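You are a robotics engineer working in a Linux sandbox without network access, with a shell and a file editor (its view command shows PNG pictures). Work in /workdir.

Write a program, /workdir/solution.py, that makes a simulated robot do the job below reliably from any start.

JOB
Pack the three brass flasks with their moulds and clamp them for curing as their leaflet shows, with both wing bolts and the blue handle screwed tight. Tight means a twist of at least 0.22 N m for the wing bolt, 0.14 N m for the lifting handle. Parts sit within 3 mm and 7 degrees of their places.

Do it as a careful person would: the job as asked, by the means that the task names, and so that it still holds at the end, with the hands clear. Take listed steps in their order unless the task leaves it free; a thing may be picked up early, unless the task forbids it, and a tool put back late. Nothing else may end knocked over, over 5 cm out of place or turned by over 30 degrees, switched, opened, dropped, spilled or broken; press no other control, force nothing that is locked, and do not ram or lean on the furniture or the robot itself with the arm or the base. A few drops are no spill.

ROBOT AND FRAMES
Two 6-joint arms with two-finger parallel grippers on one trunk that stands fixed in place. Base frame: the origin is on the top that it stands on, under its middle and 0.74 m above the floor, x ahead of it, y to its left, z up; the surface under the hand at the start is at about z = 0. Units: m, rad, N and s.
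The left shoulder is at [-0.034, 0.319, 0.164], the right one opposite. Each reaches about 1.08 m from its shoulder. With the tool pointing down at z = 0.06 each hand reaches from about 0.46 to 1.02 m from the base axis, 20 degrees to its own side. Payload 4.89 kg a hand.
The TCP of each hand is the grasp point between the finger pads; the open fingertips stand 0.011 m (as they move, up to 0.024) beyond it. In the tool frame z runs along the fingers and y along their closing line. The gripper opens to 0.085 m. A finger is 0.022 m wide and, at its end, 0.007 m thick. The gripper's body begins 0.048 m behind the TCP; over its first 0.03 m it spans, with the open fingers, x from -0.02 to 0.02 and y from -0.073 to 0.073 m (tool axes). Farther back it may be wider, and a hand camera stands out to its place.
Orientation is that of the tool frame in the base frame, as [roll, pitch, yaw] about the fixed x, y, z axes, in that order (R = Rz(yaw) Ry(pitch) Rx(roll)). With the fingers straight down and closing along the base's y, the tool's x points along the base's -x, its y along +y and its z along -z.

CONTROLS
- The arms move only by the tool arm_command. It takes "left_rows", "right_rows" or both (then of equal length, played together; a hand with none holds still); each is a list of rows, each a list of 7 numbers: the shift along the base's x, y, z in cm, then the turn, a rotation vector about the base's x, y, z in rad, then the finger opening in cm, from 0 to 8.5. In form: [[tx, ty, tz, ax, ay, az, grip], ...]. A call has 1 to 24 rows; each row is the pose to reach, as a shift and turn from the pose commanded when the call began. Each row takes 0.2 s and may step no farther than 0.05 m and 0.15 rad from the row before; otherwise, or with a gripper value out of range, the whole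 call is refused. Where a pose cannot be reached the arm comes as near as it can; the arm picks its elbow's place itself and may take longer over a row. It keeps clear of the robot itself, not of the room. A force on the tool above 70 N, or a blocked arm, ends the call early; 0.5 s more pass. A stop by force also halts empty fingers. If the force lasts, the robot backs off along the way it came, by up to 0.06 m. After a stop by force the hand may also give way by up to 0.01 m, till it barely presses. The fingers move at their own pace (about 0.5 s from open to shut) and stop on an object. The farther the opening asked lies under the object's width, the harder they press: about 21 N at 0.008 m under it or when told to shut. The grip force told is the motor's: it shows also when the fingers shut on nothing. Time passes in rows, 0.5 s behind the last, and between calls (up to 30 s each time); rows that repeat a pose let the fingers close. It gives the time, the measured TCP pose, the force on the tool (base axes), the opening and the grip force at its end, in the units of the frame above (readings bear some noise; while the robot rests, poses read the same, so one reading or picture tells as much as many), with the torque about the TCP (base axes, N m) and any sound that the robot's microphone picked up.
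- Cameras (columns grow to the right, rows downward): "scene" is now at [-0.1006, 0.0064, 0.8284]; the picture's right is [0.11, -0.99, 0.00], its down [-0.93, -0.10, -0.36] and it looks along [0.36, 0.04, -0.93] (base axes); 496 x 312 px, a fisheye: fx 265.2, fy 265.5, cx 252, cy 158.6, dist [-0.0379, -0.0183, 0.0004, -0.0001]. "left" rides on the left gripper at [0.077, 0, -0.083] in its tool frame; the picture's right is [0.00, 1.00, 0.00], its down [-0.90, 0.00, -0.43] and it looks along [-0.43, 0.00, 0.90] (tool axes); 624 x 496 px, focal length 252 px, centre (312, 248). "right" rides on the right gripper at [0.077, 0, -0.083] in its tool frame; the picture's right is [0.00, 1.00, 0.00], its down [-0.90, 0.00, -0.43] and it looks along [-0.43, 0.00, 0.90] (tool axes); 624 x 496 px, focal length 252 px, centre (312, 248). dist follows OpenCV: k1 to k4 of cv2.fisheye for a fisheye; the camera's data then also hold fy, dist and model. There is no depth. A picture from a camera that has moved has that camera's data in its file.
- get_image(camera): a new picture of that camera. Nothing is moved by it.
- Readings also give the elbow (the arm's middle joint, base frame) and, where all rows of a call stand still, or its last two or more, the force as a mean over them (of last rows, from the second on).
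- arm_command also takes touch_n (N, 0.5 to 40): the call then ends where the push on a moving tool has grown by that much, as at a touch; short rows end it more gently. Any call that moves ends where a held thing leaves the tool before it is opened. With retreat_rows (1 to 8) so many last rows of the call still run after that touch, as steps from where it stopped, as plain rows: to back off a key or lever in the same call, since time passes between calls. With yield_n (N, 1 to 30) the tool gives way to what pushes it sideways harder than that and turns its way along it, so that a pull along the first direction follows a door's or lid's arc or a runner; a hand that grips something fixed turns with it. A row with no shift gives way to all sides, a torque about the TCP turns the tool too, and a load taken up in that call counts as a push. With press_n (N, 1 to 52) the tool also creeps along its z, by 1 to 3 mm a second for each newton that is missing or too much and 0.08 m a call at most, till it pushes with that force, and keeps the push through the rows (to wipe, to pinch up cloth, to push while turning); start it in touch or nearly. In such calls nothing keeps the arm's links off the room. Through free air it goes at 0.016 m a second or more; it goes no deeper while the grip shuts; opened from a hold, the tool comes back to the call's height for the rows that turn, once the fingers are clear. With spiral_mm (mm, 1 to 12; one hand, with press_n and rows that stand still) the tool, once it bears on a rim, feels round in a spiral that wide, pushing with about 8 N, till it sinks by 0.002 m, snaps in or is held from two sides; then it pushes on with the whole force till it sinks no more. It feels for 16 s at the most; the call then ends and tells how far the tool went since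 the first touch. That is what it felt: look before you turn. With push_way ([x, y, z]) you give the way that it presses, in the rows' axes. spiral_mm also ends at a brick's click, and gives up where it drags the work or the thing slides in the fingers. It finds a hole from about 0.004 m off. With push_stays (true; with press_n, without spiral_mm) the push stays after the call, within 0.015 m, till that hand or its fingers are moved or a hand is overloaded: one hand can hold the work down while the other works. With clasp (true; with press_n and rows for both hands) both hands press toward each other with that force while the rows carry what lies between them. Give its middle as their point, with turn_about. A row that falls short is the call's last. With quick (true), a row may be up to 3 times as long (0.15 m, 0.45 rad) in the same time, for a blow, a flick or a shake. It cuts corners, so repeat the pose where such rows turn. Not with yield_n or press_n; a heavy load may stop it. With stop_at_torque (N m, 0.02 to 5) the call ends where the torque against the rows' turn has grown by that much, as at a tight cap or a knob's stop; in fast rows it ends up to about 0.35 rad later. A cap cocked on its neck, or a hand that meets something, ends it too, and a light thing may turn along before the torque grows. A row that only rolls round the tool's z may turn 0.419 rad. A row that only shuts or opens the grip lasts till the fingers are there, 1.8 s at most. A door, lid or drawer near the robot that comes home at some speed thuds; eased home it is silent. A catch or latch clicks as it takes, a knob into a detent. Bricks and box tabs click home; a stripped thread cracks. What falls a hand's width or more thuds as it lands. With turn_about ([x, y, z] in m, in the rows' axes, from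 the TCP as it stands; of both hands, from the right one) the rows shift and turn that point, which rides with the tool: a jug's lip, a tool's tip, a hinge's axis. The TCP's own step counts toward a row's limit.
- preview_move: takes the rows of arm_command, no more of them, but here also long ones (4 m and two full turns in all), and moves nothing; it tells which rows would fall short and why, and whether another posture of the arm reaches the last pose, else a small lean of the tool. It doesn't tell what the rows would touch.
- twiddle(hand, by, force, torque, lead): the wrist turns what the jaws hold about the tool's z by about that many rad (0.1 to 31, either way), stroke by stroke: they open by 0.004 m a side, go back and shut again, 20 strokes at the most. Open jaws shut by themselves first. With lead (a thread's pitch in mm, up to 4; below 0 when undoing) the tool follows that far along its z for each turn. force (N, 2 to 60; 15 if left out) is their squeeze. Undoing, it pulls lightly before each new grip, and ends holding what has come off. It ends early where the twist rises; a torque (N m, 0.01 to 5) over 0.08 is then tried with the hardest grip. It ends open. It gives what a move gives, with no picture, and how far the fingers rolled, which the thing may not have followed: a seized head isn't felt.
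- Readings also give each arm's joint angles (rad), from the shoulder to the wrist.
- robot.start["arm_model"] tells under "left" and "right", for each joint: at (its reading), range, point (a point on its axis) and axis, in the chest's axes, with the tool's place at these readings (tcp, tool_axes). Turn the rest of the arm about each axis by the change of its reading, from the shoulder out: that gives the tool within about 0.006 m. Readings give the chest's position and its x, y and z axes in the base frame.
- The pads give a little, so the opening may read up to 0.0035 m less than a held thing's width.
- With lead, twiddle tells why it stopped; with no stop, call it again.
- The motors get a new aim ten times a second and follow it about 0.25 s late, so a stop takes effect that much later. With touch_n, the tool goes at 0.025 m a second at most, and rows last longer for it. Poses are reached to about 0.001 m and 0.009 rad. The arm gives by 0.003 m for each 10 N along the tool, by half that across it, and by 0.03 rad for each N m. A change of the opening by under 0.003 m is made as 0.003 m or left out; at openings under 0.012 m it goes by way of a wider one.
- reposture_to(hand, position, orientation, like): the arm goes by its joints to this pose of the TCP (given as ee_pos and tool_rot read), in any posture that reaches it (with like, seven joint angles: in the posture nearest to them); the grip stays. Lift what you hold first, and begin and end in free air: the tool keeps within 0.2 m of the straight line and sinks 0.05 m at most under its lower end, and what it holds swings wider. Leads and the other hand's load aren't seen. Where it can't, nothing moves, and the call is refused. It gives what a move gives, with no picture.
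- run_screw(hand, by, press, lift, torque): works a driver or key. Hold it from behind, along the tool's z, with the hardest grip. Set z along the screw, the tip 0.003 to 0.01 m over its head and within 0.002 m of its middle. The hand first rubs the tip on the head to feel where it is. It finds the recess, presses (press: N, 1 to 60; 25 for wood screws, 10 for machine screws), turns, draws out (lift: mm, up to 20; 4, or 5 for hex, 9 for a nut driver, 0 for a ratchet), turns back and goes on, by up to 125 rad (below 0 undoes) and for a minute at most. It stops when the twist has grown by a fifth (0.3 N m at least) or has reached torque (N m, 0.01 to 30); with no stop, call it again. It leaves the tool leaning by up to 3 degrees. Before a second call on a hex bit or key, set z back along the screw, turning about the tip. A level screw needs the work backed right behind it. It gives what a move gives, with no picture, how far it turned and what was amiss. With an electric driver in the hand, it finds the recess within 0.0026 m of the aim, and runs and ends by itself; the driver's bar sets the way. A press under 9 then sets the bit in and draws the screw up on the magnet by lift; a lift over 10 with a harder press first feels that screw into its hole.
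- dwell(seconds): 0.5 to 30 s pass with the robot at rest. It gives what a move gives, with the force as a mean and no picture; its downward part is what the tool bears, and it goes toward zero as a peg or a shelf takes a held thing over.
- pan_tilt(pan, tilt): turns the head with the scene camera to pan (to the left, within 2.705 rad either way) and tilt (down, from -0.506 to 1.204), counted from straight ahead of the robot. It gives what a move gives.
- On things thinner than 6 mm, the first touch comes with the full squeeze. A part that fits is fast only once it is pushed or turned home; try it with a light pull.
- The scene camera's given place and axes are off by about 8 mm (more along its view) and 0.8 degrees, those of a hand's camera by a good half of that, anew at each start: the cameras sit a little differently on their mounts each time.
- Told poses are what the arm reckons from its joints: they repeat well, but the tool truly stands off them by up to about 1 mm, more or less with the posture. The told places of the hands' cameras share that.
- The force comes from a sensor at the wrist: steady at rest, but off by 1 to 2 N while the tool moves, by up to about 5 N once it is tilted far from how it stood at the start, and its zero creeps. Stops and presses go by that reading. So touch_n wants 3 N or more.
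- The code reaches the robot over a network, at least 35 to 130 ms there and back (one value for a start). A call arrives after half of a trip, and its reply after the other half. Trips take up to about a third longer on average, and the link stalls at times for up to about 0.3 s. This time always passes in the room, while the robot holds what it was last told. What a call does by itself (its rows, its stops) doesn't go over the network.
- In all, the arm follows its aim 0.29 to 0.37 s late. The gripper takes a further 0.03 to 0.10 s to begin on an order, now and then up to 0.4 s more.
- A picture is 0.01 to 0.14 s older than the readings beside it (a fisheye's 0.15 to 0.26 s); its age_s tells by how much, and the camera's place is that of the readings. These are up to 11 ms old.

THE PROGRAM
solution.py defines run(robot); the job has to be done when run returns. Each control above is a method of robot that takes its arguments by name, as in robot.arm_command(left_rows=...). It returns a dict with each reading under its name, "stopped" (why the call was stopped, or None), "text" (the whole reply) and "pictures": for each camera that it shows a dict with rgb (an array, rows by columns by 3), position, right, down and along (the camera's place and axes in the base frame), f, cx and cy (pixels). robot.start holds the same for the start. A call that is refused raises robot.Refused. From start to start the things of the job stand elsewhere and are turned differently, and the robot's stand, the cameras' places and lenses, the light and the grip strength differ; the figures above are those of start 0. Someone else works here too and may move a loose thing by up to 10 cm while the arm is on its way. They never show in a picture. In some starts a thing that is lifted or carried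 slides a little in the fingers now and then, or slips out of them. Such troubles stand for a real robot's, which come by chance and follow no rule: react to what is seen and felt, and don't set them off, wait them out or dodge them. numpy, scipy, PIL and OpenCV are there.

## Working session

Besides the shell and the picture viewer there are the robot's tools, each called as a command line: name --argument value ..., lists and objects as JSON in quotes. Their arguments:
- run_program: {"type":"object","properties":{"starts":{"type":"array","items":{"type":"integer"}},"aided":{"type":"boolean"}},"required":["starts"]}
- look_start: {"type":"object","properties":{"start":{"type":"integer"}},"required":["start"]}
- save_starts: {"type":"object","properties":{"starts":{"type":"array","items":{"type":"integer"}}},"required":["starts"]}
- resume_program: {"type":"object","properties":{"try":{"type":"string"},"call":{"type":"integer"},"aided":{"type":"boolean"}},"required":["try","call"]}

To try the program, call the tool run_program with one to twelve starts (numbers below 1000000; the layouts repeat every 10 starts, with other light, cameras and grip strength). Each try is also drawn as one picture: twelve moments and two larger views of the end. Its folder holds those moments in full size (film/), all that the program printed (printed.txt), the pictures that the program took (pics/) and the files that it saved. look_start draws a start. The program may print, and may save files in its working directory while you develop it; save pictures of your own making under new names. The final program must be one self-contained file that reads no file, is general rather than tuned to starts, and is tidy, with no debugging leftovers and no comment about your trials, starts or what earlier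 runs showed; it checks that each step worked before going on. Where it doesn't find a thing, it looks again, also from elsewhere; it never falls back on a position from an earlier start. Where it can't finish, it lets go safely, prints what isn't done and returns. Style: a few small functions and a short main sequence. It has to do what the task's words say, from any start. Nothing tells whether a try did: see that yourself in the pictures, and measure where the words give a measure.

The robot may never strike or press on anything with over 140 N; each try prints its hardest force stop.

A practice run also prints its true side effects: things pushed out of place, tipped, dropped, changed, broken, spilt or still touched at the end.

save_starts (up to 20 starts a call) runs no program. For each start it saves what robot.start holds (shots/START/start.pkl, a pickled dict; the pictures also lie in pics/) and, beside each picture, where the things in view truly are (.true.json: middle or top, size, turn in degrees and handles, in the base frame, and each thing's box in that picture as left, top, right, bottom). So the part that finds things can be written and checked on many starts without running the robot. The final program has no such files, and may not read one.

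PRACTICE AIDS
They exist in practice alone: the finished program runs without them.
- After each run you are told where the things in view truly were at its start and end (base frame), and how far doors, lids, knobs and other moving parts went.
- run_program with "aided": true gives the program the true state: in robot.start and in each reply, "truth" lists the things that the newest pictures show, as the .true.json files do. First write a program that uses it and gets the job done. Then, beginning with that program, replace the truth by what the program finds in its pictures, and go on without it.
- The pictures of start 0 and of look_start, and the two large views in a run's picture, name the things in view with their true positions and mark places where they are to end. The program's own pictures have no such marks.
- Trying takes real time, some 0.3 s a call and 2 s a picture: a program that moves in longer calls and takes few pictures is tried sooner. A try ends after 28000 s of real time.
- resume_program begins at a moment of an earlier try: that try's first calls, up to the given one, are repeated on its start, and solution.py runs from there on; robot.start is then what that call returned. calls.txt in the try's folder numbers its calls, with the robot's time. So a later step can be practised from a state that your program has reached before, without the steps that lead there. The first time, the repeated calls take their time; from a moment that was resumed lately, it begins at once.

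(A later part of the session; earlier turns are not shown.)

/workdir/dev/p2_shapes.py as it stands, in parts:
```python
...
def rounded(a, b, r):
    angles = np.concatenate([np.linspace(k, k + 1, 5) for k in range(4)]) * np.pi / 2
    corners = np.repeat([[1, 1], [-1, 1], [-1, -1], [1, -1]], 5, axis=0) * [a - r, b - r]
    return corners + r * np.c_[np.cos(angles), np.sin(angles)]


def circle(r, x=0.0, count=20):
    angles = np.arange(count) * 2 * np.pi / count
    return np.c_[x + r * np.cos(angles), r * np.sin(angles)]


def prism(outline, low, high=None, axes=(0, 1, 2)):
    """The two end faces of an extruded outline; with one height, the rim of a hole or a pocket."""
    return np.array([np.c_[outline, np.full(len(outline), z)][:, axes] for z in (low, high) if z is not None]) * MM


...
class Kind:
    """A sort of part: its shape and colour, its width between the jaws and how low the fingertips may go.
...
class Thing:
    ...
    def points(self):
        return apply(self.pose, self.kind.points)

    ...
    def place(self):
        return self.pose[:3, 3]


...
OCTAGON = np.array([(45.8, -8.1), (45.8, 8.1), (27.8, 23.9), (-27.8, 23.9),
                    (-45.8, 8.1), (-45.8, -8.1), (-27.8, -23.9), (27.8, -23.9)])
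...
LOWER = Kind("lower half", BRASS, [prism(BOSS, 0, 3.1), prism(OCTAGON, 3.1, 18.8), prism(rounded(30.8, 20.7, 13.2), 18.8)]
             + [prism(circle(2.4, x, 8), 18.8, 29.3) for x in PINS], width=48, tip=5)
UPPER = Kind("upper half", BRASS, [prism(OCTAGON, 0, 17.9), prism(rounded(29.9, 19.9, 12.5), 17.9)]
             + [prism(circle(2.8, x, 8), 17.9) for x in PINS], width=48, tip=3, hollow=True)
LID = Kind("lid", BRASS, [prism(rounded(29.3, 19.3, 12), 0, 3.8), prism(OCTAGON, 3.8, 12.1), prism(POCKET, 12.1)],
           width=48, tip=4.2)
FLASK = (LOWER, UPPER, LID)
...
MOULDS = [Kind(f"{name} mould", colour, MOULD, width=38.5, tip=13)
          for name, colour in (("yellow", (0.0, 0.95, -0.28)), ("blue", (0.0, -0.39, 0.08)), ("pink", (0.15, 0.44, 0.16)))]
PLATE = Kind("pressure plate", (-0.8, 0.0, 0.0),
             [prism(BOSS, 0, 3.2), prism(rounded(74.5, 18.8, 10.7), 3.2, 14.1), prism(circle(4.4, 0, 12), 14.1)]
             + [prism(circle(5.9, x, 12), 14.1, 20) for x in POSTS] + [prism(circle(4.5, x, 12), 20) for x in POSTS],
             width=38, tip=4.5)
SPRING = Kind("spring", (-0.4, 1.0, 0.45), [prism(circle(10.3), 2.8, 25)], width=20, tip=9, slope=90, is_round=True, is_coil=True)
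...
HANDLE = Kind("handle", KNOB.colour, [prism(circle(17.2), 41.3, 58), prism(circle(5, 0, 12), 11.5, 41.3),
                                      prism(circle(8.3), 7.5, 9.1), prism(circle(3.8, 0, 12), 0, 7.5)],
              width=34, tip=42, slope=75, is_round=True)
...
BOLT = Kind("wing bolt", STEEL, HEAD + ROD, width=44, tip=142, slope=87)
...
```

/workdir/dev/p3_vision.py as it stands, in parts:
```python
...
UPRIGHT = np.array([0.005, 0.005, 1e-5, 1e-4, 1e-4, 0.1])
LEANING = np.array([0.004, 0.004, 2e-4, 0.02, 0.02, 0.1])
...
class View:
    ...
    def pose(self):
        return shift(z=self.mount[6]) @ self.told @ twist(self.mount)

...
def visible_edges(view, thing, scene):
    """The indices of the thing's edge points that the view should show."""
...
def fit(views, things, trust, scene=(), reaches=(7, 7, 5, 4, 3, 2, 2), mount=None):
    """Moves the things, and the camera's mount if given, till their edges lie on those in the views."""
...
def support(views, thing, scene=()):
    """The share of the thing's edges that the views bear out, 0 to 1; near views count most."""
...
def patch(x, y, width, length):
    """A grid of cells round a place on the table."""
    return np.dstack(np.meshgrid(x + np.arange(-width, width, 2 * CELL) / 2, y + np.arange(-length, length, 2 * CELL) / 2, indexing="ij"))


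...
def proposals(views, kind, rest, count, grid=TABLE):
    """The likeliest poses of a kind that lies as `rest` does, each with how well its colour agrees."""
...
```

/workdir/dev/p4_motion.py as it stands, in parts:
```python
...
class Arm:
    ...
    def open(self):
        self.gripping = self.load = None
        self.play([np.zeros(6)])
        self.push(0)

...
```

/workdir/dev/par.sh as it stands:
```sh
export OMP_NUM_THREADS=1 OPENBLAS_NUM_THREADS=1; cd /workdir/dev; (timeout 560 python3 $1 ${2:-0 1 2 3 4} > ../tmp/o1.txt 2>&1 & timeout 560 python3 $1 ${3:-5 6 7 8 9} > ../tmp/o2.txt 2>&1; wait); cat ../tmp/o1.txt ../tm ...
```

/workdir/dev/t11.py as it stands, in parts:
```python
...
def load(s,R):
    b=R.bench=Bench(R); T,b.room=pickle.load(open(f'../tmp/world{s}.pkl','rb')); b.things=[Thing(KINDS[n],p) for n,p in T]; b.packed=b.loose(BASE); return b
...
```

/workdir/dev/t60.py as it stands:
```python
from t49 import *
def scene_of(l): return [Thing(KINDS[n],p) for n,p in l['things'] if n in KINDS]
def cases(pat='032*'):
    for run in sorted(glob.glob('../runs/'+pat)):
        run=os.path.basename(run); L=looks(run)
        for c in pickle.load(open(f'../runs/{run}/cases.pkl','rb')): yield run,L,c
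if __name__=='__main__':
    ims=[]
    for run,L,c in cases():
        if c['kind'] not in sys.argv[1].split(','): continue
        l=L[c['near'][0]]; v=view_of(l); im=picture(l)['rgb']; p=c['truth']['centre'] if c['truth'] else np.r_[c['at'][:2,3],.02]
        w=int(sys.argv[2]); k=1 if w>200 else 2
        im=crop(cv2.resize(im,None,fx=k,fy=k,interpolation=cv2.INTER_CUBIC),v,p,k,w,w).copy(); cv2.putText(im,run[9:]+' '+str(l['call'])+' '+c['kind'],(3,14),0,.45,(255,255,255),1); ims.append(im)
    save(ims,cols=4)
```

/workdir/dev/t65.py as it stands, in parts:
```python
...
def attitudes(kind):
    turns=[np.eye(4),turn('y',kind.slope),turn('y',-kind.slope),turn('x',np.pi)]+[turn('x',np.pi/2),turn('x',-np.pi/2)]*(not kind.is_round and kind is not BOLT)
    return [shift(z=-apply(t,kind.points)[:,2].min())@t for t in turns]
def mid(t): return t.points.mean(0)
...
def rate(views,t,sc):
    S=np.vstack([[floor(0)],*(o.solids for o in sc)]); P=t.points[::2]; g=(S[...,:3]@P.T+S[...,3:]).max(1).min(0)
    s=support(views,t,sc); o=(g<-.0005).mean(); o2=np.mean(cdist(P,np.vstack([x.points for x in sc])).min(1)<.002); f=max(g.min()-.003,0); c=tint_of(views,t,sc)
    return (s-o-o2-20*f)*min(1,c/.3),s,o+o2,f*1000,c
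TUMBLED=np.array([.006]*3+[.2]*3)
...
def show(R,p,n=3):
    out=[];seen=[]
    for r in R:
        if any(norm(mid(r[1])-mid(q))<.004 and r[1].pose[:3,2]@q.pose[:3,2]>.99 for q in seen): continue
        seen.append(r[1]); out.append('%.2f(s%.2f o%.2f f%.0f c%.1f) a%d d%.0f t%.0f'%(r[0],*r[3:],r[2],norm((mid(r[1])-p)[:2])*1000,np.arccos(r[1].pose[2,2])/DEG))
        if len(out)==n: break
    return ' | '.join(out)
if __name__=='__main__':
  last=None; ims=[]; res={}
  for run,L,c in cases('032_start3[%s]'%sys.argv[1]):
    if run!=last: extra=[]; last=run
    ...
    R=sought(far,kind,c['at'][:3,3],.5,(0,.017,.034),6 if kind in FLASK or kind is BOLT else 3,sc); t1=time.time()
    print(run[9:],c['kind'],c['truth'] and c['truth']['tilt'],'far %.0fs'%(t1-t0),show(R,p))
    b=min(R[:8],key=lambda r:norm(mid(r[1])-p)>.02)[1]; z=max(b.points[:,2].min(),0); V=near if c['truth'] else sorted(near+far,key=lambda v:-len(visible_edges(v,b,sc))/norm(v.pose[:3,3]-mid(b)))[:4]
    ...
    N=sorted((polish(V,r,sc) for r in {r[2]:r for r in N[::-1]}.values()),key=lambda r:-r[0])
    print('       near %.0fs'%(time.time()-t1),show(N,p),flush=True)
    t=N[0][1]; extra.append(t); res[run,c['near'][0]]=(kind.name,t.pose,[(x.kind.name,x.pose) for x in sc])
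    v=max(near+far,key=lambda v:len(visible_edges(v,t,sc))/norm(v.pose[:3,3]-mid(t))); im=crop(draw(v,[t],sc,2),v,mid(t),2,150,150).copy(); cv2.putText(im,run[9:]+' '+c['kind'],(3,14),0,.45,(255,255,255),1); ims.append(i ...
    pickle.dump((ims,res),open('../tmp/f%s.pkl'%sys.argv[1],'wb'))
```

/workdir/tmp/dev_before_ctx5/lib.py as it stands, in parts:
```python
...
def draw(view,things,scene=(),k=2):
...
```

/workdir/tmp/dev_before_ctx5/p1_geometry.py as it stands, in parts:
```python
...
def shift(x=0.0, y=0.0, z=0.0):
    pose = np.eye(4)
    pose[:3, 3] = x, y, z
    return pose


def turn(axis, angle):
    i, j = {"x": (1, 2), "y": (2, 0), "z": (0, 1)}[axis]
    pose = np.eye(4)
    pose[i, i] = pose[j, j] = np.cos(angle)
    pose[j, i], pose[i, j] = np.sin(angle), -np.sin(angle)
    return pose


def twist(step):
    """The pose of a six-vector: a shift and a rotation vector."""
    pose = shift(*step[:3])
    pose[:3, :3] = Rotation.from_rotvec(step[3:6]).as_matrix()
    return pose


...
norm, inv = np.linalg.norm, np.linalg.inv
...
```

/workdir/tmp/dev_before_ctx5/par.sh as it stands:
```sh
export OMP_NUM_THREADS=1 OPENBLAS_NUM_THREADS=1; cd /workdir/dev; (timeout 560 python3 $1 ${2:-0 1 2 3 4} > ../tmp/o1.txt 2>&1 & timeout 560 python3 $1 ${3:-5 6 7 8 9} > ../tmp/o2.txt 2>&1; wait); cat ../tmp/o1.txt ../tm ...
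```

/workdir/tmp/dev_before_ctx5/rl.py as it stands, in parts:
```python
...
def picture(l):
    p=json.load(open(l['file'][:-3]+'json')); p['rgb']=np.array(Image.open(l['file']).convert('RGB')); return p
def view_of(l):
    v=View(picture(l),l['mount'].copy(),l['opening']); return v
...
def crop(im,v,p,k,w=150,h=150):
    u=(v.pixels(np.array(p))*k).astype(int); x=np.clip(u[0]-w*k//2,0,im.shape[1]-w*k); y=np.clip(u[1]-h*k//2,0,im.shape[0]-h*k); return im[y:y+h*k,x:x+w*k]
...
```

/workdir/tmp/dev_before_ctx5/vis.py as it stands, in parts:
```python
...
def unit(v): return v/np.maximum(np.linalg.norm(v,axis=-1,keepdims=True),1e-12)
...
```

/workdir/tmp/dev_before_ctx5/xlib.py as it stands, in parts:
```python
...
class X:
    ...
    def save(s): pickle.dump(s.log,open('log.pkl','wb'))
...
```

```bash
cd /workdir/dev; cat > t66.py <<'E'
from t65 import *
import t65
def hull_of(kind,faces):
    h=Kind(kind.name,kind.colour,[faces],is_round=kind.is_round,is_coil=True,hollow=kind.hollow); return h
HULL={LOWER:prism(OCTAGON,3.1,18.8),UPPER:prism(OCTAGON,0,17.9),LID:prism(OCTAGON,3.8,12.1),PLATE:prism(rounded(74.5,18.8,10.7),3.2,14.1),SPRING:prism(circle(10.3),2.8,25),HANDLE:prism(circle(17.2),41.3,58),**{m:prism(rounded(29.65,19.5,12.6),1.3,19.4) for m in MOULDS}}
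HULL={k:hull_of(k,f) for k,f in HULL.items()}; HULL[BOLT]=BOLT
_m=lib.matches
def matches(view,thing,index,reach):
    k=thing.kind
    if k.is_coil and k.name!='spring':
        c=view.__dict__.setdefault('cache',{})
        if k.name not in c: c[k.name]=(view.colours@unit(k.colour*[0.0001 if k.name!='pressure plate' else 1,1,1]).astype('f4'))*.4
        old=view.redness; view.redness=c[k.name]
        try: return _m(view,thing,index,reach)
        finally: view.redness=old
    return _m(view,thing,index,reach)
lib.matches=matches
KICKS=np.random.default_rng(0).normal(size=(60,6))
def kicked(t,k):
    m=t.kind.points.mean(0); e=np.ptp(t.kind.points,axis=0)/2
    return Thing(t.kind,t.pose@shift(*m)@twist(k*np.r_[.002+.08*e,.008/np.hypot(e[[1,0,0]],e[[2,2,1]])])@shift(*-m))
def climb(views,t,sc,n,reaches,scale=1):
    best=(-9,t)
    for k in [np.zeros(6),*KICKS[:n]*scale]:
        u=kicked(best[1],k); fit(views,[u],TUMBLED,sc,reaches=reaches); q=rate(views,u,sc)
        if q[0]>best[0]: best=(q[0],u,0,*q[1:])
    return best
def flipped(t):
    m=HULL[t.kind].points.mean(0); return t.pose@shift(*m)@turn('x',np.pi)@shift(*-m)
def sought(views,kind,place,size,heights,count,sc,first=()):
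    R=[]
    for (ai,rest),z in itertools.product(enumerate(attitudes(kind)),heights):
        if kind is not BOLT and ai in(2,3,5) and not(kind is HANDLE and ai==3): continue
        for t,tint in proposals(views,kind,shift(z=z)@rest,count,patch(*place[:2],size,size)):
            t=Thing(HULL[kind],t.pose)
            fit(views,[t],TUMBLED,(),reaches=(9,7,5,4,3,2) if kind is not BOLT else (5,4,3)); r=rate(views,t,sc); R.append((r[0]-support(first,t)-.5*norm((mid(t)-place)[:2]),t,ai,*r[1:]))
    return sorted(R,key=lambda r:-r[0])
if __name__=='__main__':
  last=None; ims=[]; res={}
  for run,L,c in cases('032_start3[%s]'%sys.argv[1]):
    if run!=last: extra=[]; last=run; first=[view_of(dict(L[k],mount=L[c['far'][0]]['mount'])) for k in sorted(L)[:6]]
    kind=KINDS[c['kind']]; far=[view_of(L[k]) for k in c['far']]; near=[view_of(L[k]) for k in c['near']]; sc=scene_of(L[c['far'][0]])+extra; t0=time.time()
    for t in sc:
        if t not in extra: fit(far,[t],LEANING if t.kind is BOLT else UPRIGHT,sc)
    p=np.array(c['truth']['centre']) if c['truth'] else c['at'][:3,3]
    R=sought(far,kind,c['at'][:3,3],.5,(0,.017,.034),6 if kind in FLASK or kind is BOLT else 3,sc,first); t1=time.time()
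    print(run[9:],c['kind'],c['truth'] and c['truth']['tilt'],'far %.0fs'%(t1-t0),show(R,p))
    b=min(R[:8],key=lambda r:norm(mid(r[1])-p)>.02)[1]; z=max(b.points[:,2].min(),0); V=near if c['truth'] else sorted(near+far,key=lambda v:-len(visible_edges(v,b,sc))/norm(v.pose[:3,3]-mid(b)))[:4]
    h=climb(V,b,sc,60,(12,8,5,3,2,2),1.5)
    t=Thing(kind,h[1].pose)
    N=sorted((climb(V,Thing(kind,q),sc,10,(4,3,2,2),.3) for q in (t.pose,flipped(t))),key=lambda r:-r[0])
    print('       near %.0fs'%(time.time()-t1),show([h],p),'==>',show(N,p),flush=True)
    t=N[0][1]; extra.append(t); res[run,c['near'][0]]=(kind.name,t.pose,[(x.kind.name,x.pose) for x in sc])
    v=max(near+far,key=lambda v:len(visible_edges(v,t,sc))/norm(v.pose[:3,3]-mid(t))); im=crop(draw(v,[t],sc,2),v,mid(t),2,150,150).copy(); cv2.putText(im,run[9:]+' '+c['kind'],(3,14),0,.45,(255,255,255),1); ims.append(im)
    pickle.dump((ims,res),open('../tmp/f%s.pkl'%sys.argv[1],'wb'))
E
bash par.sh t66.py 012 34
```

```text
30 spring 90 far 2s 0.32(s0.46 o0.05 f0 c0.7) a0 d2 t27 | 0.23(s0.31 o0.00 f0 c0.6) a1 d0 t116 | 0.09(s0.46 o0.00 f8 c0.4) a0 d38 t13
       near 2s 0.74(s0.74 o0.00 f0 c0.7) a0 d0 t86 ==> 0.74(s0.74 o0.00 f0 c0.7) a0 d0 t93 | 0.74(s0.74 o0.00 f0 c0.7) a0 d0 t88
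31 pink mould 90 far 5s 0.51(s0.59 o0.00 f0 c0.9) a4 d3 t93 | 0.15(s0.25 o0.04 f0 c0.6) a1 d12 t55 | 0.11(s0.27 o0.08 f0 c0.5) a0 d2 t26
       near 3s 0.62(s0.62 o0.00 f0 c0.9) a0 d4 t92 ==> 0.59(s0.59 o0.00 f0 c0.9) a0 d5 t90 | 0.58(s0.58 o0.00 f0 c0.8) a0 d1 t90
31 spring 90 far 2s 0.22(s0.30 o0.00 f0 c0.6) a1 d2 t84 | -0.10(s0.58 o0.02 f0 c0.4) a0 d205 t6 | -0.11(s0.50 o0.00 f0 c0.8) a0 d304 t8
       near 2s 0.77(s0.77 o0.00 f0 c0.6) a0 d1 t93 ==> 0.76(s0.76 o0.00 f0 c0.6) a0 d1 t94 | 0.76(s0.76 o0.00 f0 c0.6) a0 d0 t86
31 blue mould 160 far 5s 0.60(s0.74 o0.00 f0 c0.9) a0 d2 t16 | 0.28(s0.53 o0.10 f0 c0.9) a1 d2 t41 | 0.13(s0.31 o0.00 f3 c0.8) a1 d8 t52
       near 3s 0.68(s0.68 o0.00 f0 c0.9) a0 d1 t21 ==> 0.77(s0.77 o0.00 f0 c0.9) a0 d2 t20 | 0.72(s0.72 o0.00 f0 c0.9) a0 d1 t155
31 handle None far 3s 0.46(s0.69 o0.09 f0 c0.5) a3 d85 t167 | 0.23(s0.41 o0.00 f0 c0.4) a3 d87 t162 | 0.15(s0.59 o0.30 f0 c0.5) a1 d85 t92
       near 3s 0.41(s0.41 o0.00 f0 c0.6) a0 d85 t171 ==> 0.66(s0.66 o0.00 f0 c0.6) a0 d85 t180 | 0.06(s0.61 o0.54 f0 c0.6) a0 d84 t4
31 wing bolt None far 11s 0.12(s0.50 o0.03 f0 c0.8) a2 d189 t85 | 0.02(s0.26 o0.00 f0 c0.9) a3 d134 t180 | 0.02(s0.45 o0.08 f0 c0.8) a2 d184 t89
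       near 6s 0.43(s0.50 o0.07 f0 c0.8) a0 d190 t95 ==> 0.63(s0.65 o0.02 f0 c0.8) a0 d188 t89 | 0.45(s0.51 o0.06 f0 c0.8) a0 d190 t94
31 pressure plate 16 far 7s 0.63(s0.80 o0.00 f0 c0.9) a0 d2 t16 | 0.17(s0.39 o0.02 f0 c0.8) a4 d13 t97 | -0.03(s0.23 o0.00 f3 c0.5) a4 d31 t95
       near 5s 0.70(s0.70 o0.00 f0 c0.7) a0 d2 t16 ==> 0.74(s0.74 o0.00 f0 c0.7) a0 d1 t16 | 0.65(s0.66 o0.01 f0 c0.7) a0 d2 t164
32 lid 21 far 8s 0.53(s0.59 o0.00 f0 c0.9) a0 d1 t18 | 0.10(s0.16 o0.03 f0 c0.7) a1 d1 t74 | 0.06(s0.15 o0.00 f0 c0.3) a4 d42 t105
       near 3s 0.64(s0.64 o0.00 f0 c0.9) a0 d1 t21 ==> 0.81(s0.81 o0.00 f0 c0.9) a0 d0 t21 | 0.59(s0.59 o0.00 f0 c0.8) a0 d2 t159
32 lower half 10 far 7s 0.71(s0.79 o0.02 f0 c0.8) a0 d2 t12 | 0.18(s0.27 o0.00 f0 c0.7) a1 d1 t67 | 0.16(s0.25 o0.02 f0 c0.6) a4 d6 t76
       near 4s 0.69(s0.71 o0.02 f0 c0.8) a0 d1 t11 ==> 0.79(s0.80 o0.01 f0 c0.8) a0 d1 t10 | 0.59(s0.66 o0.06 f0 c0.8) a0 d1 t170
32 spring 90 far 2s 0.69(s0.73 o0.00 f0 c0.7) a1 d1 t90 | 0.44(s0.57 o0.09 f0 c0.6) a0 d1 t27 | -0.09(s0.55 o0.07 f0 c0.4) a0 d207 t6
       near 2s 0.71(s0.71 o0.00 f0 c0.6) a0 d1 t91 ==> 0.71(s0.71 o0.00 f0 c0.6) a0 d1 t90 | 0.70(s0.71 o0.01 f0 c0.6) a0 d1 t88
32 blue mould 21 far 5s 0.26(s0.75 o0.25 f0 c0.9) a0 d0 t18 | 0.00(s0.15 o0.05 f0 c0.5) a4 d31 t79 | -0.01(s0.12 o0.00 f1 c0.5) a4 d34 t91
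       near 3s 0.49(s0.73 o0.25 f0 c0.8) a0 d0 t19 ==> 0.51(s0.69 o0.19 f0 c0.8) a0 d1 t20 | 0.35(s0.70 o0.34 f0 c0.8) a0 d1 t161
32 handle None far 3s 0.43(s0.66 o0.12 f0 c0.5) a1 d147 t85 | 0.32(s0.49 o0.00 f3 c0.5) a3 d146 t174 | -0.01(s0.28 o0.00 f9 c0.3) a1 d132 t77
       near 3s 0.70(s0.70 o0.00 f0 c0.7) a0 d144 t104 ==> 0.75(s0.75 o0.00 f0 c0.6) a0 d162 t75 | 0.51(s0.51 o0.00 f0 c0.7) a0 d127 t105
33 lower half 154 far 8s 0.49(s0.56 o0.03 f0 c0.7) a0 d3 t5 | 0.39(s0.48 o0.05 f0 c0.7) a0 d4 t4 | 0.39(s0.52 o0.08 f0 c0.7) a0 d3 t4
       near 4s 0.56(s0.59 o0.03 f0 c0.8) a0 d2 t27 ==> 0.62(s0.63 o0.00 f0 c0.9) a0 d1 t154 | 0.46(s0.47 o0.02 f0 c0.9) a0 d2 t26
33 spring 90 far 2s 0.52(s0.57 o0.02 f0 c0.7) a0 d1 t21 | 0.20(s0.25 o0.00 f0 c0.7) a1 d2 t102 | -0.12(s0.57 o0.06 f0 c0.4) a0 d290 t9
       near 3s 0.69(s0.69 o0.00 f0 c0.7) a0 d0 t86 ==> 0.70(s0.70 o0.00 f0 c0.7) a0 d0 t93 | 0.70(s0.70 o0.00 f0 c0.7) a0 d0 t87
33 handle None far 3s 0.41(s0.51 o0.01 f0 c0.6) a1 d127 t85 | 0.32(s0.42 o0.00 f0 c0.6) a3 d127 t147 | 0.31(s0.48 o0.07 f0 c0.4) a3 d126 t165
       near 3s 0.49(s0.54 o0.05 f0 c0.6) a0 d129 t107 ==> 0.52(s0.54 o0.02 f0 c0.6) a0 d138 t106 | 0.37(s0.39 o0.02 f0 c0.6) a0 d120 t72
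33 lid 27 far 7s 0.60(s0.65 o0.01 f0 c0.9) a0 d1 t19 | 0.49(s0.59 o0.06 f0 c0.8) a0 d2 t9 | 0.06(s0.61 o0.40 f0 c0.8) a0 d223 t10
       near 4s 0.61(s0.62 o0.01 f0 c0.8) a0 d1 t23 ==> 0.73(s0.74 o0.01 f0 c0.9) a0 d1 t26 | 0.50(s0.51 o0.02 f0 c0.9) a0 d2 t155
33 wing bolt 87 far 11s 0.17(s0.43 o0.00 f0 c0.7) a2 d9 t87 | 0.00(s0.32 o0.01 f0 c0.9) a2 d186 t90 | -0.01(s0.24 o0.00 f0 c0.5) a0 d118 t1
       near 7s 0.41(s0.46 o0.05 f0 c0.7) a0 d7 t95 ==> 0.46(s0.51 o0.06 f0 c0.7) a0 d9 t94 | 0.45(s0.45 o0.00 f0 c0.7) a0 d6 t86
34 lid 180 far 8s 0.65(s0.83 o0.06 f0 c0.9) a0 d1 t4 | 0.41(s0.62 o0.10 f0 c0.9) a0 d1 t19 | 0.24(s0.33 o0.00 f0 c0.8) a0 d1 t21
       near 4s 0.74(s0.78 o0.04 f0 c0.9) a0 d0 t2 ==> 0.69(s0.70 o0.01 f0 c0.9) a0 d0 t179 | 0.36(s0.64 o0.28 f0 c0.9) a0 d0 t0
34 spring 90 far 3s 0.47(s0.51 o0.00 f0 c0.6) a0 d4 t15 | 0.30(s0.35 o0.03 f0 c0.6) a0 d2 t5 | 0.27(s0.29 o0.00 f0 c0.6) a1 d2 t84
       near 3s 0.75(s0.75 o0.00 f0 c0.6) a0 d1 t90 ==> 0.76(s0.76 o0.00 f0 c0.6) a0 d1 t91 | 0.76(s0.76 o0.01 f0 c0.6) a0 d1 t88
34 yellow mould 180 far 5s 0.58(s0.80 o0.00 f4 c1.0) a0 d2 t2 | 0.19(s0.30 o0.00 f0 c0.9) a4 d2 t86 | 0.14(s0.53 o0.21 f0 c0.5) a0 d184 t13
       near 3s 0.74(s0.83 o0.00 f4 c0.9) a0 d1 t2 ==> 0.68(s0.73 o0.00 f2 c0.9) a0 d1 t176 | 0.59(s0.70 o0.00 f5 c0.9) a0 d1 t1
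34 handle None far 3s 0.44(s0.61 o0.01 f0 c0.6) a1 d116 t88 | 0.30(s0.50 o0.05 f0 c0.4) a3 d119 t163 | 0.18(s0.34 o0.02 f0 c0.4) a3 d121 t162
       near 3s 0.62(s0.64 o0.02 f0 c0.6) a0 d118 t80 ==> 0.64(s0.66 o0.02 f0 c0.6) a0 d133 t100 | 0.20(s0.53 o0.33 f0 c0.6) a0 d103 t80
```

```bash
cd /workdir/dev; bash par.sh t66.py 57 89 | cut -c1-200; python3 - <<'E'
import pickle,sys
from t60 import *
ims=[]
for s in ('012','34','57','89'):
    I,R=pickle.load(open(f'../tmp/f{s}.pkl','rb')); ims+=[i for i,r in zip(I,R.values()) if r[0] in('wing bolt','handle')]
save([(255*(i/255)**.8).astype('u1') for i in ims],cols=5)
E
```

```text
35 blue mould 80 far 5s 0.29(s0.51 o0.04 f0 c0.8) a4 d4 t81 | 0.17(s0.43 o0.10 f0 c0.5) a0 d3 t19 | 0.15(s0.51 o0.15 f0 c0.6) a0 d1 t9
       near 4s 0.55(s0.56 o0.01 f0 c0.7) a0 d3 t83 ==> 0.60(s0.61 o0.01 f0 c0.7) a0 d1 t80 | 0.51(s0.51 o0.00 f0 c0.7) a0 d5 t98
35 lid 165 far 8s 0.49(s0.70 o0.06 f0 c0.9) a0 d1 t14 | 0.40(s0.56 o0.02 f0 c0.9) a0 d2 t12 | 0.08(s0.27 o0.00 f0 c0.5) a4 d38 t82
       near 4s 0.63(s0.64 o0.02 f0 c0.9) a0 d2 t12 ==> 0.67(s0.69 o0.02 f0 c0.9) a0 d1 t166 | 0.62(s0.64 o0.03 f0 c0.9) a0 d2 t14
35 spring 90 far 2s 0.37(s0.44 o0.00 f0 c0.6) a0 d2 t8 | 0.13(s0.35 o0.00 f8 c0.6) a1 d4 t91 | 0.04(s0.36 o0.00 f13 c0.4) a0 d6 t11
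       near 2s 0.70(s0.70 o0.00 f0 c0.6) a0 d1 t91 ==> 0.70(s0.70 o0.00 f0 c0.6) a0 d1 t89 | 0.69(s0.69 o0.00 f0 c0.6) a0 d1 t93
35 pink mould 90 far 5s 0.39(s0.47 o0.00 f0 c0.8) a4 d4 t83 | 0.26(s0.36 o0.02 f0 c0.5) a0 d4 t28 | 0.14(s0.27 o0.00 f3 c0.7) a4 d7 t86
       near 3s 0.54(s0.54 o0.00 f0 c0.7) a0 d3 t88 ==> 0.61(s0.61 o0.00 f0 c0.7) a0 d6 t89 | 0.57(s0.57 o0.00 f0 c0.8) a0 d2 t91
35 handle None far 3s 0.42(s0.60 o0.10 f0 c0.4) a3 d70 t166 | 0.12(s0.46 o0.26 f0 c0.4) a1 d70 t62 | -0.07(s0.16 o0.00 f9 c0.0) a0 d46 t24
       near 3s 0.54(s0.59 o0.05 f0 c0.6) a0 d69 t172 ==> 0.64(s0.64 o0.00 f0 c0.6) a0 d69 t178 | 0.11(s0.65 o0.54 f0 c0.5) a0 d70 t1
35 wing bolt None far 11s 0.03(s0.28 o0.00 f0 c0.9) a0 d64 t2 | -0.04(s0.31 o0.01 f0 c0.9) a0 d37 t2 | -0.05(s0.24 o0.03 f0 c0.9) a2 d58 t85
       near 6s 0.26(s0.26 o0.00 f0 c0.9) a0 d67 t49 ==> 0.29(s0.29 o0.00 f0 c0.9) a0 d67 t49 | 0.26(s0.26 o0.00 f0 c0.9) a0 d69 t134
37 spring 90 far 2s 0.21(s0.43 o0.14 f0 c0.4) a0 d6 t13 | 0.20(s0.51 o0.22 f0 c0.4) a1 d3 t58 | 0.15(s0.34 o0.09 f0 c0.4) a1 d8 t58
       near 2s 0.67(s0.67 o0.01 f0 c0.5) a0 d1 t92 ==> 0.68(s0.68 o0.01 f0 c0.5) a0 d2 t90 | 0.67(s0.68 o0.01 f0 c0.5) a0 d2 t90
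37 blue mould 90 far 5s 0.46(s0.59 o0.00 f0 c0.9) a4 d5 t91 | 0.23(s0.39 o0.04 f0 c0.6) a0 d4 t10 | 0.20(s0.35 o0.02 f0 c0.5) a1 d13 t68
       near 3s 0.55(s0.55 o0.00 f0 c0.7) a0 d4 t87 ==> 0.65(s0.65 o0.00 f0 c0.7) a0 d6 t90 | 0.58(s0.58 o0.00 f0 c0.8) a0 d2 t91
37 upper half 17 far 8s 0.62(s0.68 o0.01 f0 c0.7) a0 d2 t15 | 0.49(s0.55 o0.00 f1 c0.7) a0 d3 t7 | 0.21(s0.29 o0.00 f0 c0.3) a1 d17 t66
       near 4s 0.63(s0.64 o0.01 f0 c0.7) a0 d1 t17 ==> 0.78(s0.80 o0.02 f0 c0.6) a0 d0 t162 | 0.76(s0.78 o0.01 f0 c0.7) a0 d1 t18
37 handle None far 3s 0.34(s0.49 o0.03 f0 c0.6) a1 d161 t60 | 0.32(s0.47 o0.03 f0 c0.5) a3 d161 t153 | 0.27(s0.42 o0.00 f1 c0.5) a3 d158 t155
       near 3s 0.60(s0.60 o0.00 f0 c0.6) a0 d158 t73 ==> 0.64(s0.65 o0.01 f0 c0.6) a0 d141 t73 | 0.59(s0.59 o0.00 f0 c0.6) a0 d173 t107
37 wing bolt None far 11s 0.15(s0.49 o0.06 f0 c0.6) a1 d142 t86 | 0.14(s0.47 o0.00 f2 c0.7) a1 d131 t85 | 0.01(s0.29 o0.00 f0 c0.7) a0 d96 t1
       near 7s 0.43(s0.43 o0.00 f0 c0.5) a0 d139 t85 ==> 0.43(s0.44 o0.01 f0 c0.5) a0 d141 t82 | 0.38(s0.39 o0.00 f0 c0.6) a0 d139 t96
38 handle None far 3s 0.07(s0.18 o0.05 f0 c0.3) a3 d18 t165 | -0.00(s0.17 o0.00 f7 c0.5) a1 d11 t52 | -0.07(s0.51 o0.00 f27 c0.8) a3 d1 t165
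       near 3s 0.16(s0.16 o0.00 f0 c0.4) a0 d25 t115 ==> 0.24(s0.25 o0.00 f0 c0.4) a0 d41 t119 | 0.21(s0.25 o0.04 f0 c0.4) a0 d9 t65
38 wing bolt None far 11s 0.02(s0.30 o0.00 f0 c0.4) a3 d73 t180 | 0.00(s0.26 o0.00 f0 c0.8) a2 d27 t86 | -0.01(s0.26 o0.00 f0 c0.4) a0 d91 t0
       near 6s 0.37(s0.38 o0.00 f0 c0.6) a0 d66 t147 ==> 0.41(s0.42 o0.00 f1 c0.6) a0 d66 t147 | 0.21(s0.22 o0.00 f1 c0.6) a0 d63 t36
38 lid 23 far 7s 0.57(s0.66 o0.02 f0 c0.9) a0 d0 t11 | 0.45(s0.61 o0.00 f0 c0.7) a0 d258 t5 | 0.35(s0.51 o0.00 f0 c0.7) a0 d257 t5
       near 3s 0.63(s0.63 o0.00 f0 c0.9) a0 d1 t25 ==> 0.77(s0.77 o0.00 f0 c0.9) a0 d1 t23 | 0.50(s0.50 o0.00 f0 c0.9) a0 d1 t157
38 wing bolt None far 11s 0.10(s0.39 o0.02 f0 c0.6) a2 d96 t87 | 0.08(s0.33 o0.00 f1 c0.7) a1 d61 t81 | 0.06(s0.27 o0.00 f0 c0.7) a1 d58 t86
       near 6s 0.34(s0.34 o0.00 f0 c0.6) a0 d88 t101 ==> 0.38(s0.38 o0.00 f0 c0.8) a0 d94 t74 | 0.35(s0.35 o0.00 f0 c0.6) a0 d88 t101
39 spring 90 far 3s 0.53(s0.66 o0.07 f0 c0.5) a0 d3 t22 | 0.26(s0.36 o0.01 f0 c0.5) a1 d2 t104 | 0.22(s0.31 o0.03 f0 c0.5) a1 d4 t108
       near 2s 0.72(s0.77 o0.05 f0 c0.5) a0 d1 t94 ==> 0.76(s0.77 o0.01 f0 c0.5) a0 d1 t90 | 0.75(s0.76 o0.01 f0 c0.5) a0 d1 t90
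39 handle None far 3s 0.61(s0.71 o0.04 f0 c0.6) a1 d52 t90 | 0.45(s0.55 o0.00 f1 c0.4) a3 d52 t163 | 0.33(s0.46 o0.00 f3 c0.4) a0 d54 t11
       near 3s 0.66(s0.66 o0.00 f0 c0.6) a0 d52 t92 ==> 0.72(s0.72 o0.00 f0 c0.6) a0 d49 t90 | 0.42(s0.42 o0.00 f0 c0.6) a0 d59 t91
39 wing bolt None far 11s 0.07(s0.29 o0.03 f0 c0.7) a1 d113 t87 | 0.07(s0.31 o0.00 f0 c0.7) a3 d119 t179 | -0.01(s0.29 o0.00 f0 c0.9) a0 d101 t1
       near 7s 0.34(s0.34 o0.00 f0 c0.7) a0 d104 t86 ==> 0.35(s0.35 o0.00 f0 c0.7) a0 d104 t85 | 0.25(s0.28 o0.03 f0 c0.7) a0 d104 t95
```

View /workdir/tmp/v.png

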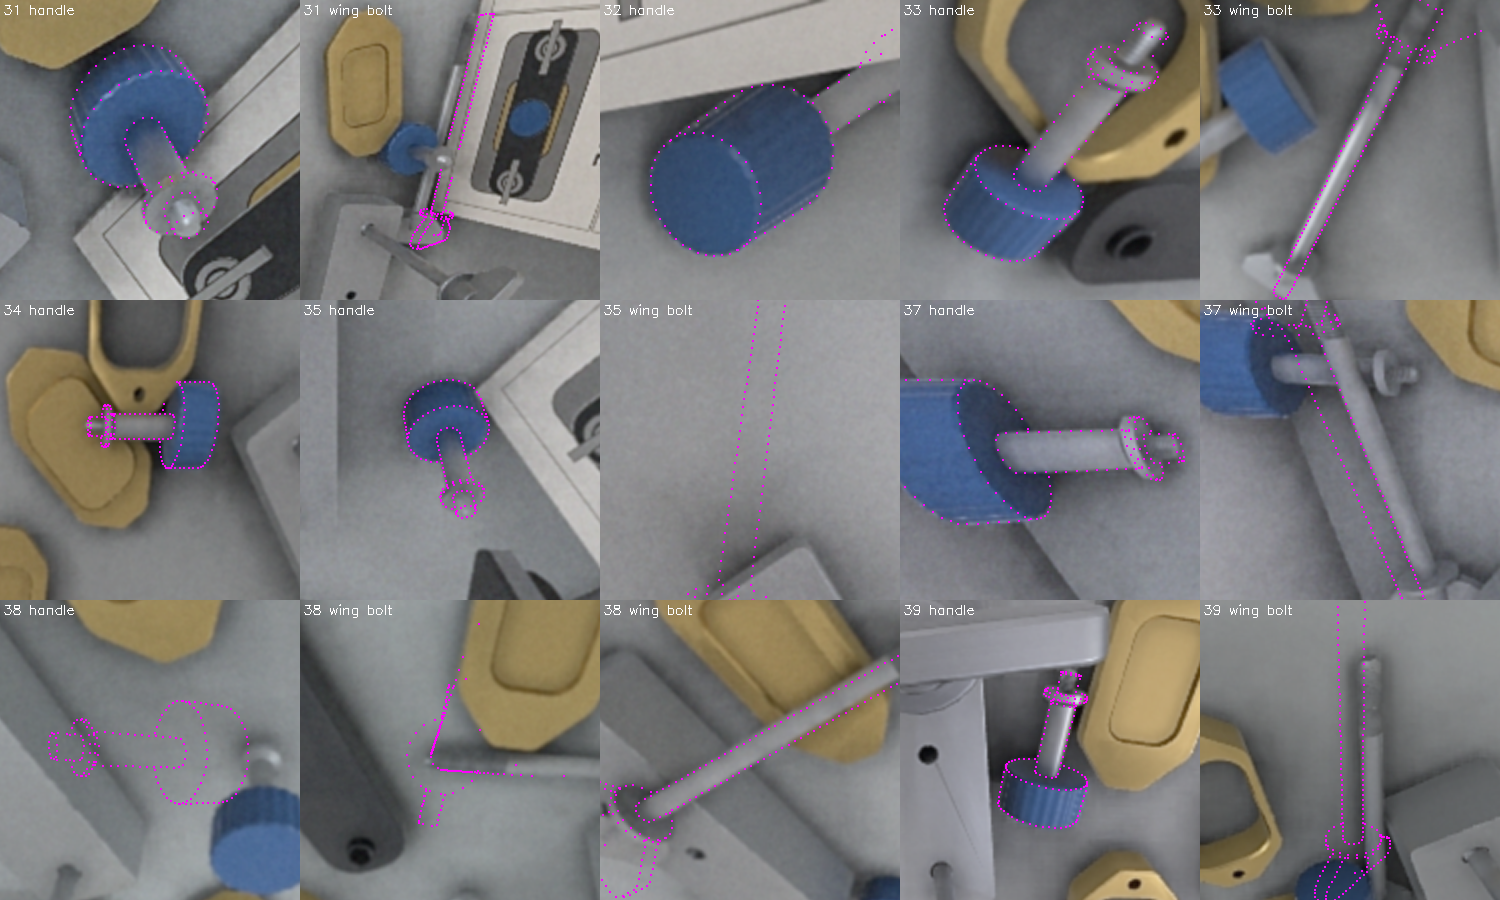

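```bash
cd /workdir/dev; cat > t67.py <<'E'
from t60 import *
ims=[]
def ridge_im(v,s): 
    g=cv2.GaussianBlur(v.colours[...,0].copy(),(0,0),s); xx,yy,xy=(cv2.Sobel(g,cv2.CV_32F,*o,scale=.25) for o in((2,0),(0,2),(1,1)))
    e=-(xx+yy)/2+np.hypot((xx-yy)/2,xy); gr=np.hypot(cv2.Sobel(g,cv2.CV_32F,1,0,scale=.125),cv2.Sobel(g,cv2.CV_32F,0,1,scale=.125))
    return np.maximum(e*s*s-gr*s*.7,0)
def top(v,w): return cv2.morphologyEx(cv2.GaussianBlur(v.colours[...,0].copy(),(0,0),.8),cv2.MORPH_TOPHAT,cv2.getStructuringElement(cv2.MORPH_ELLIPSE,(w,w)))
n=0
for run,L,c in cases('032_start3[1-9]'):
    if c['kind']!='wing bolt': continue
    l=L[c['far'][2]]; v=view_of(l); p=np.r_[c['at'][:2,3],0]; g=lambda a:np.dstack([np.clip(a*255,0,255).astype('u1')]*3)
    im=picture(l)['rgb']; im=np.clip(im*(130/np.median(im)),0,255).astype('u1')
    ims+=[crop(x,v,p,1,300,240) for x in (im,g(ridge_im(v,1.8)*14),g(top(v,11)*3.5))]
save(ims,cols=6)
E
python3 t67.py
```

```text
(no output)
```

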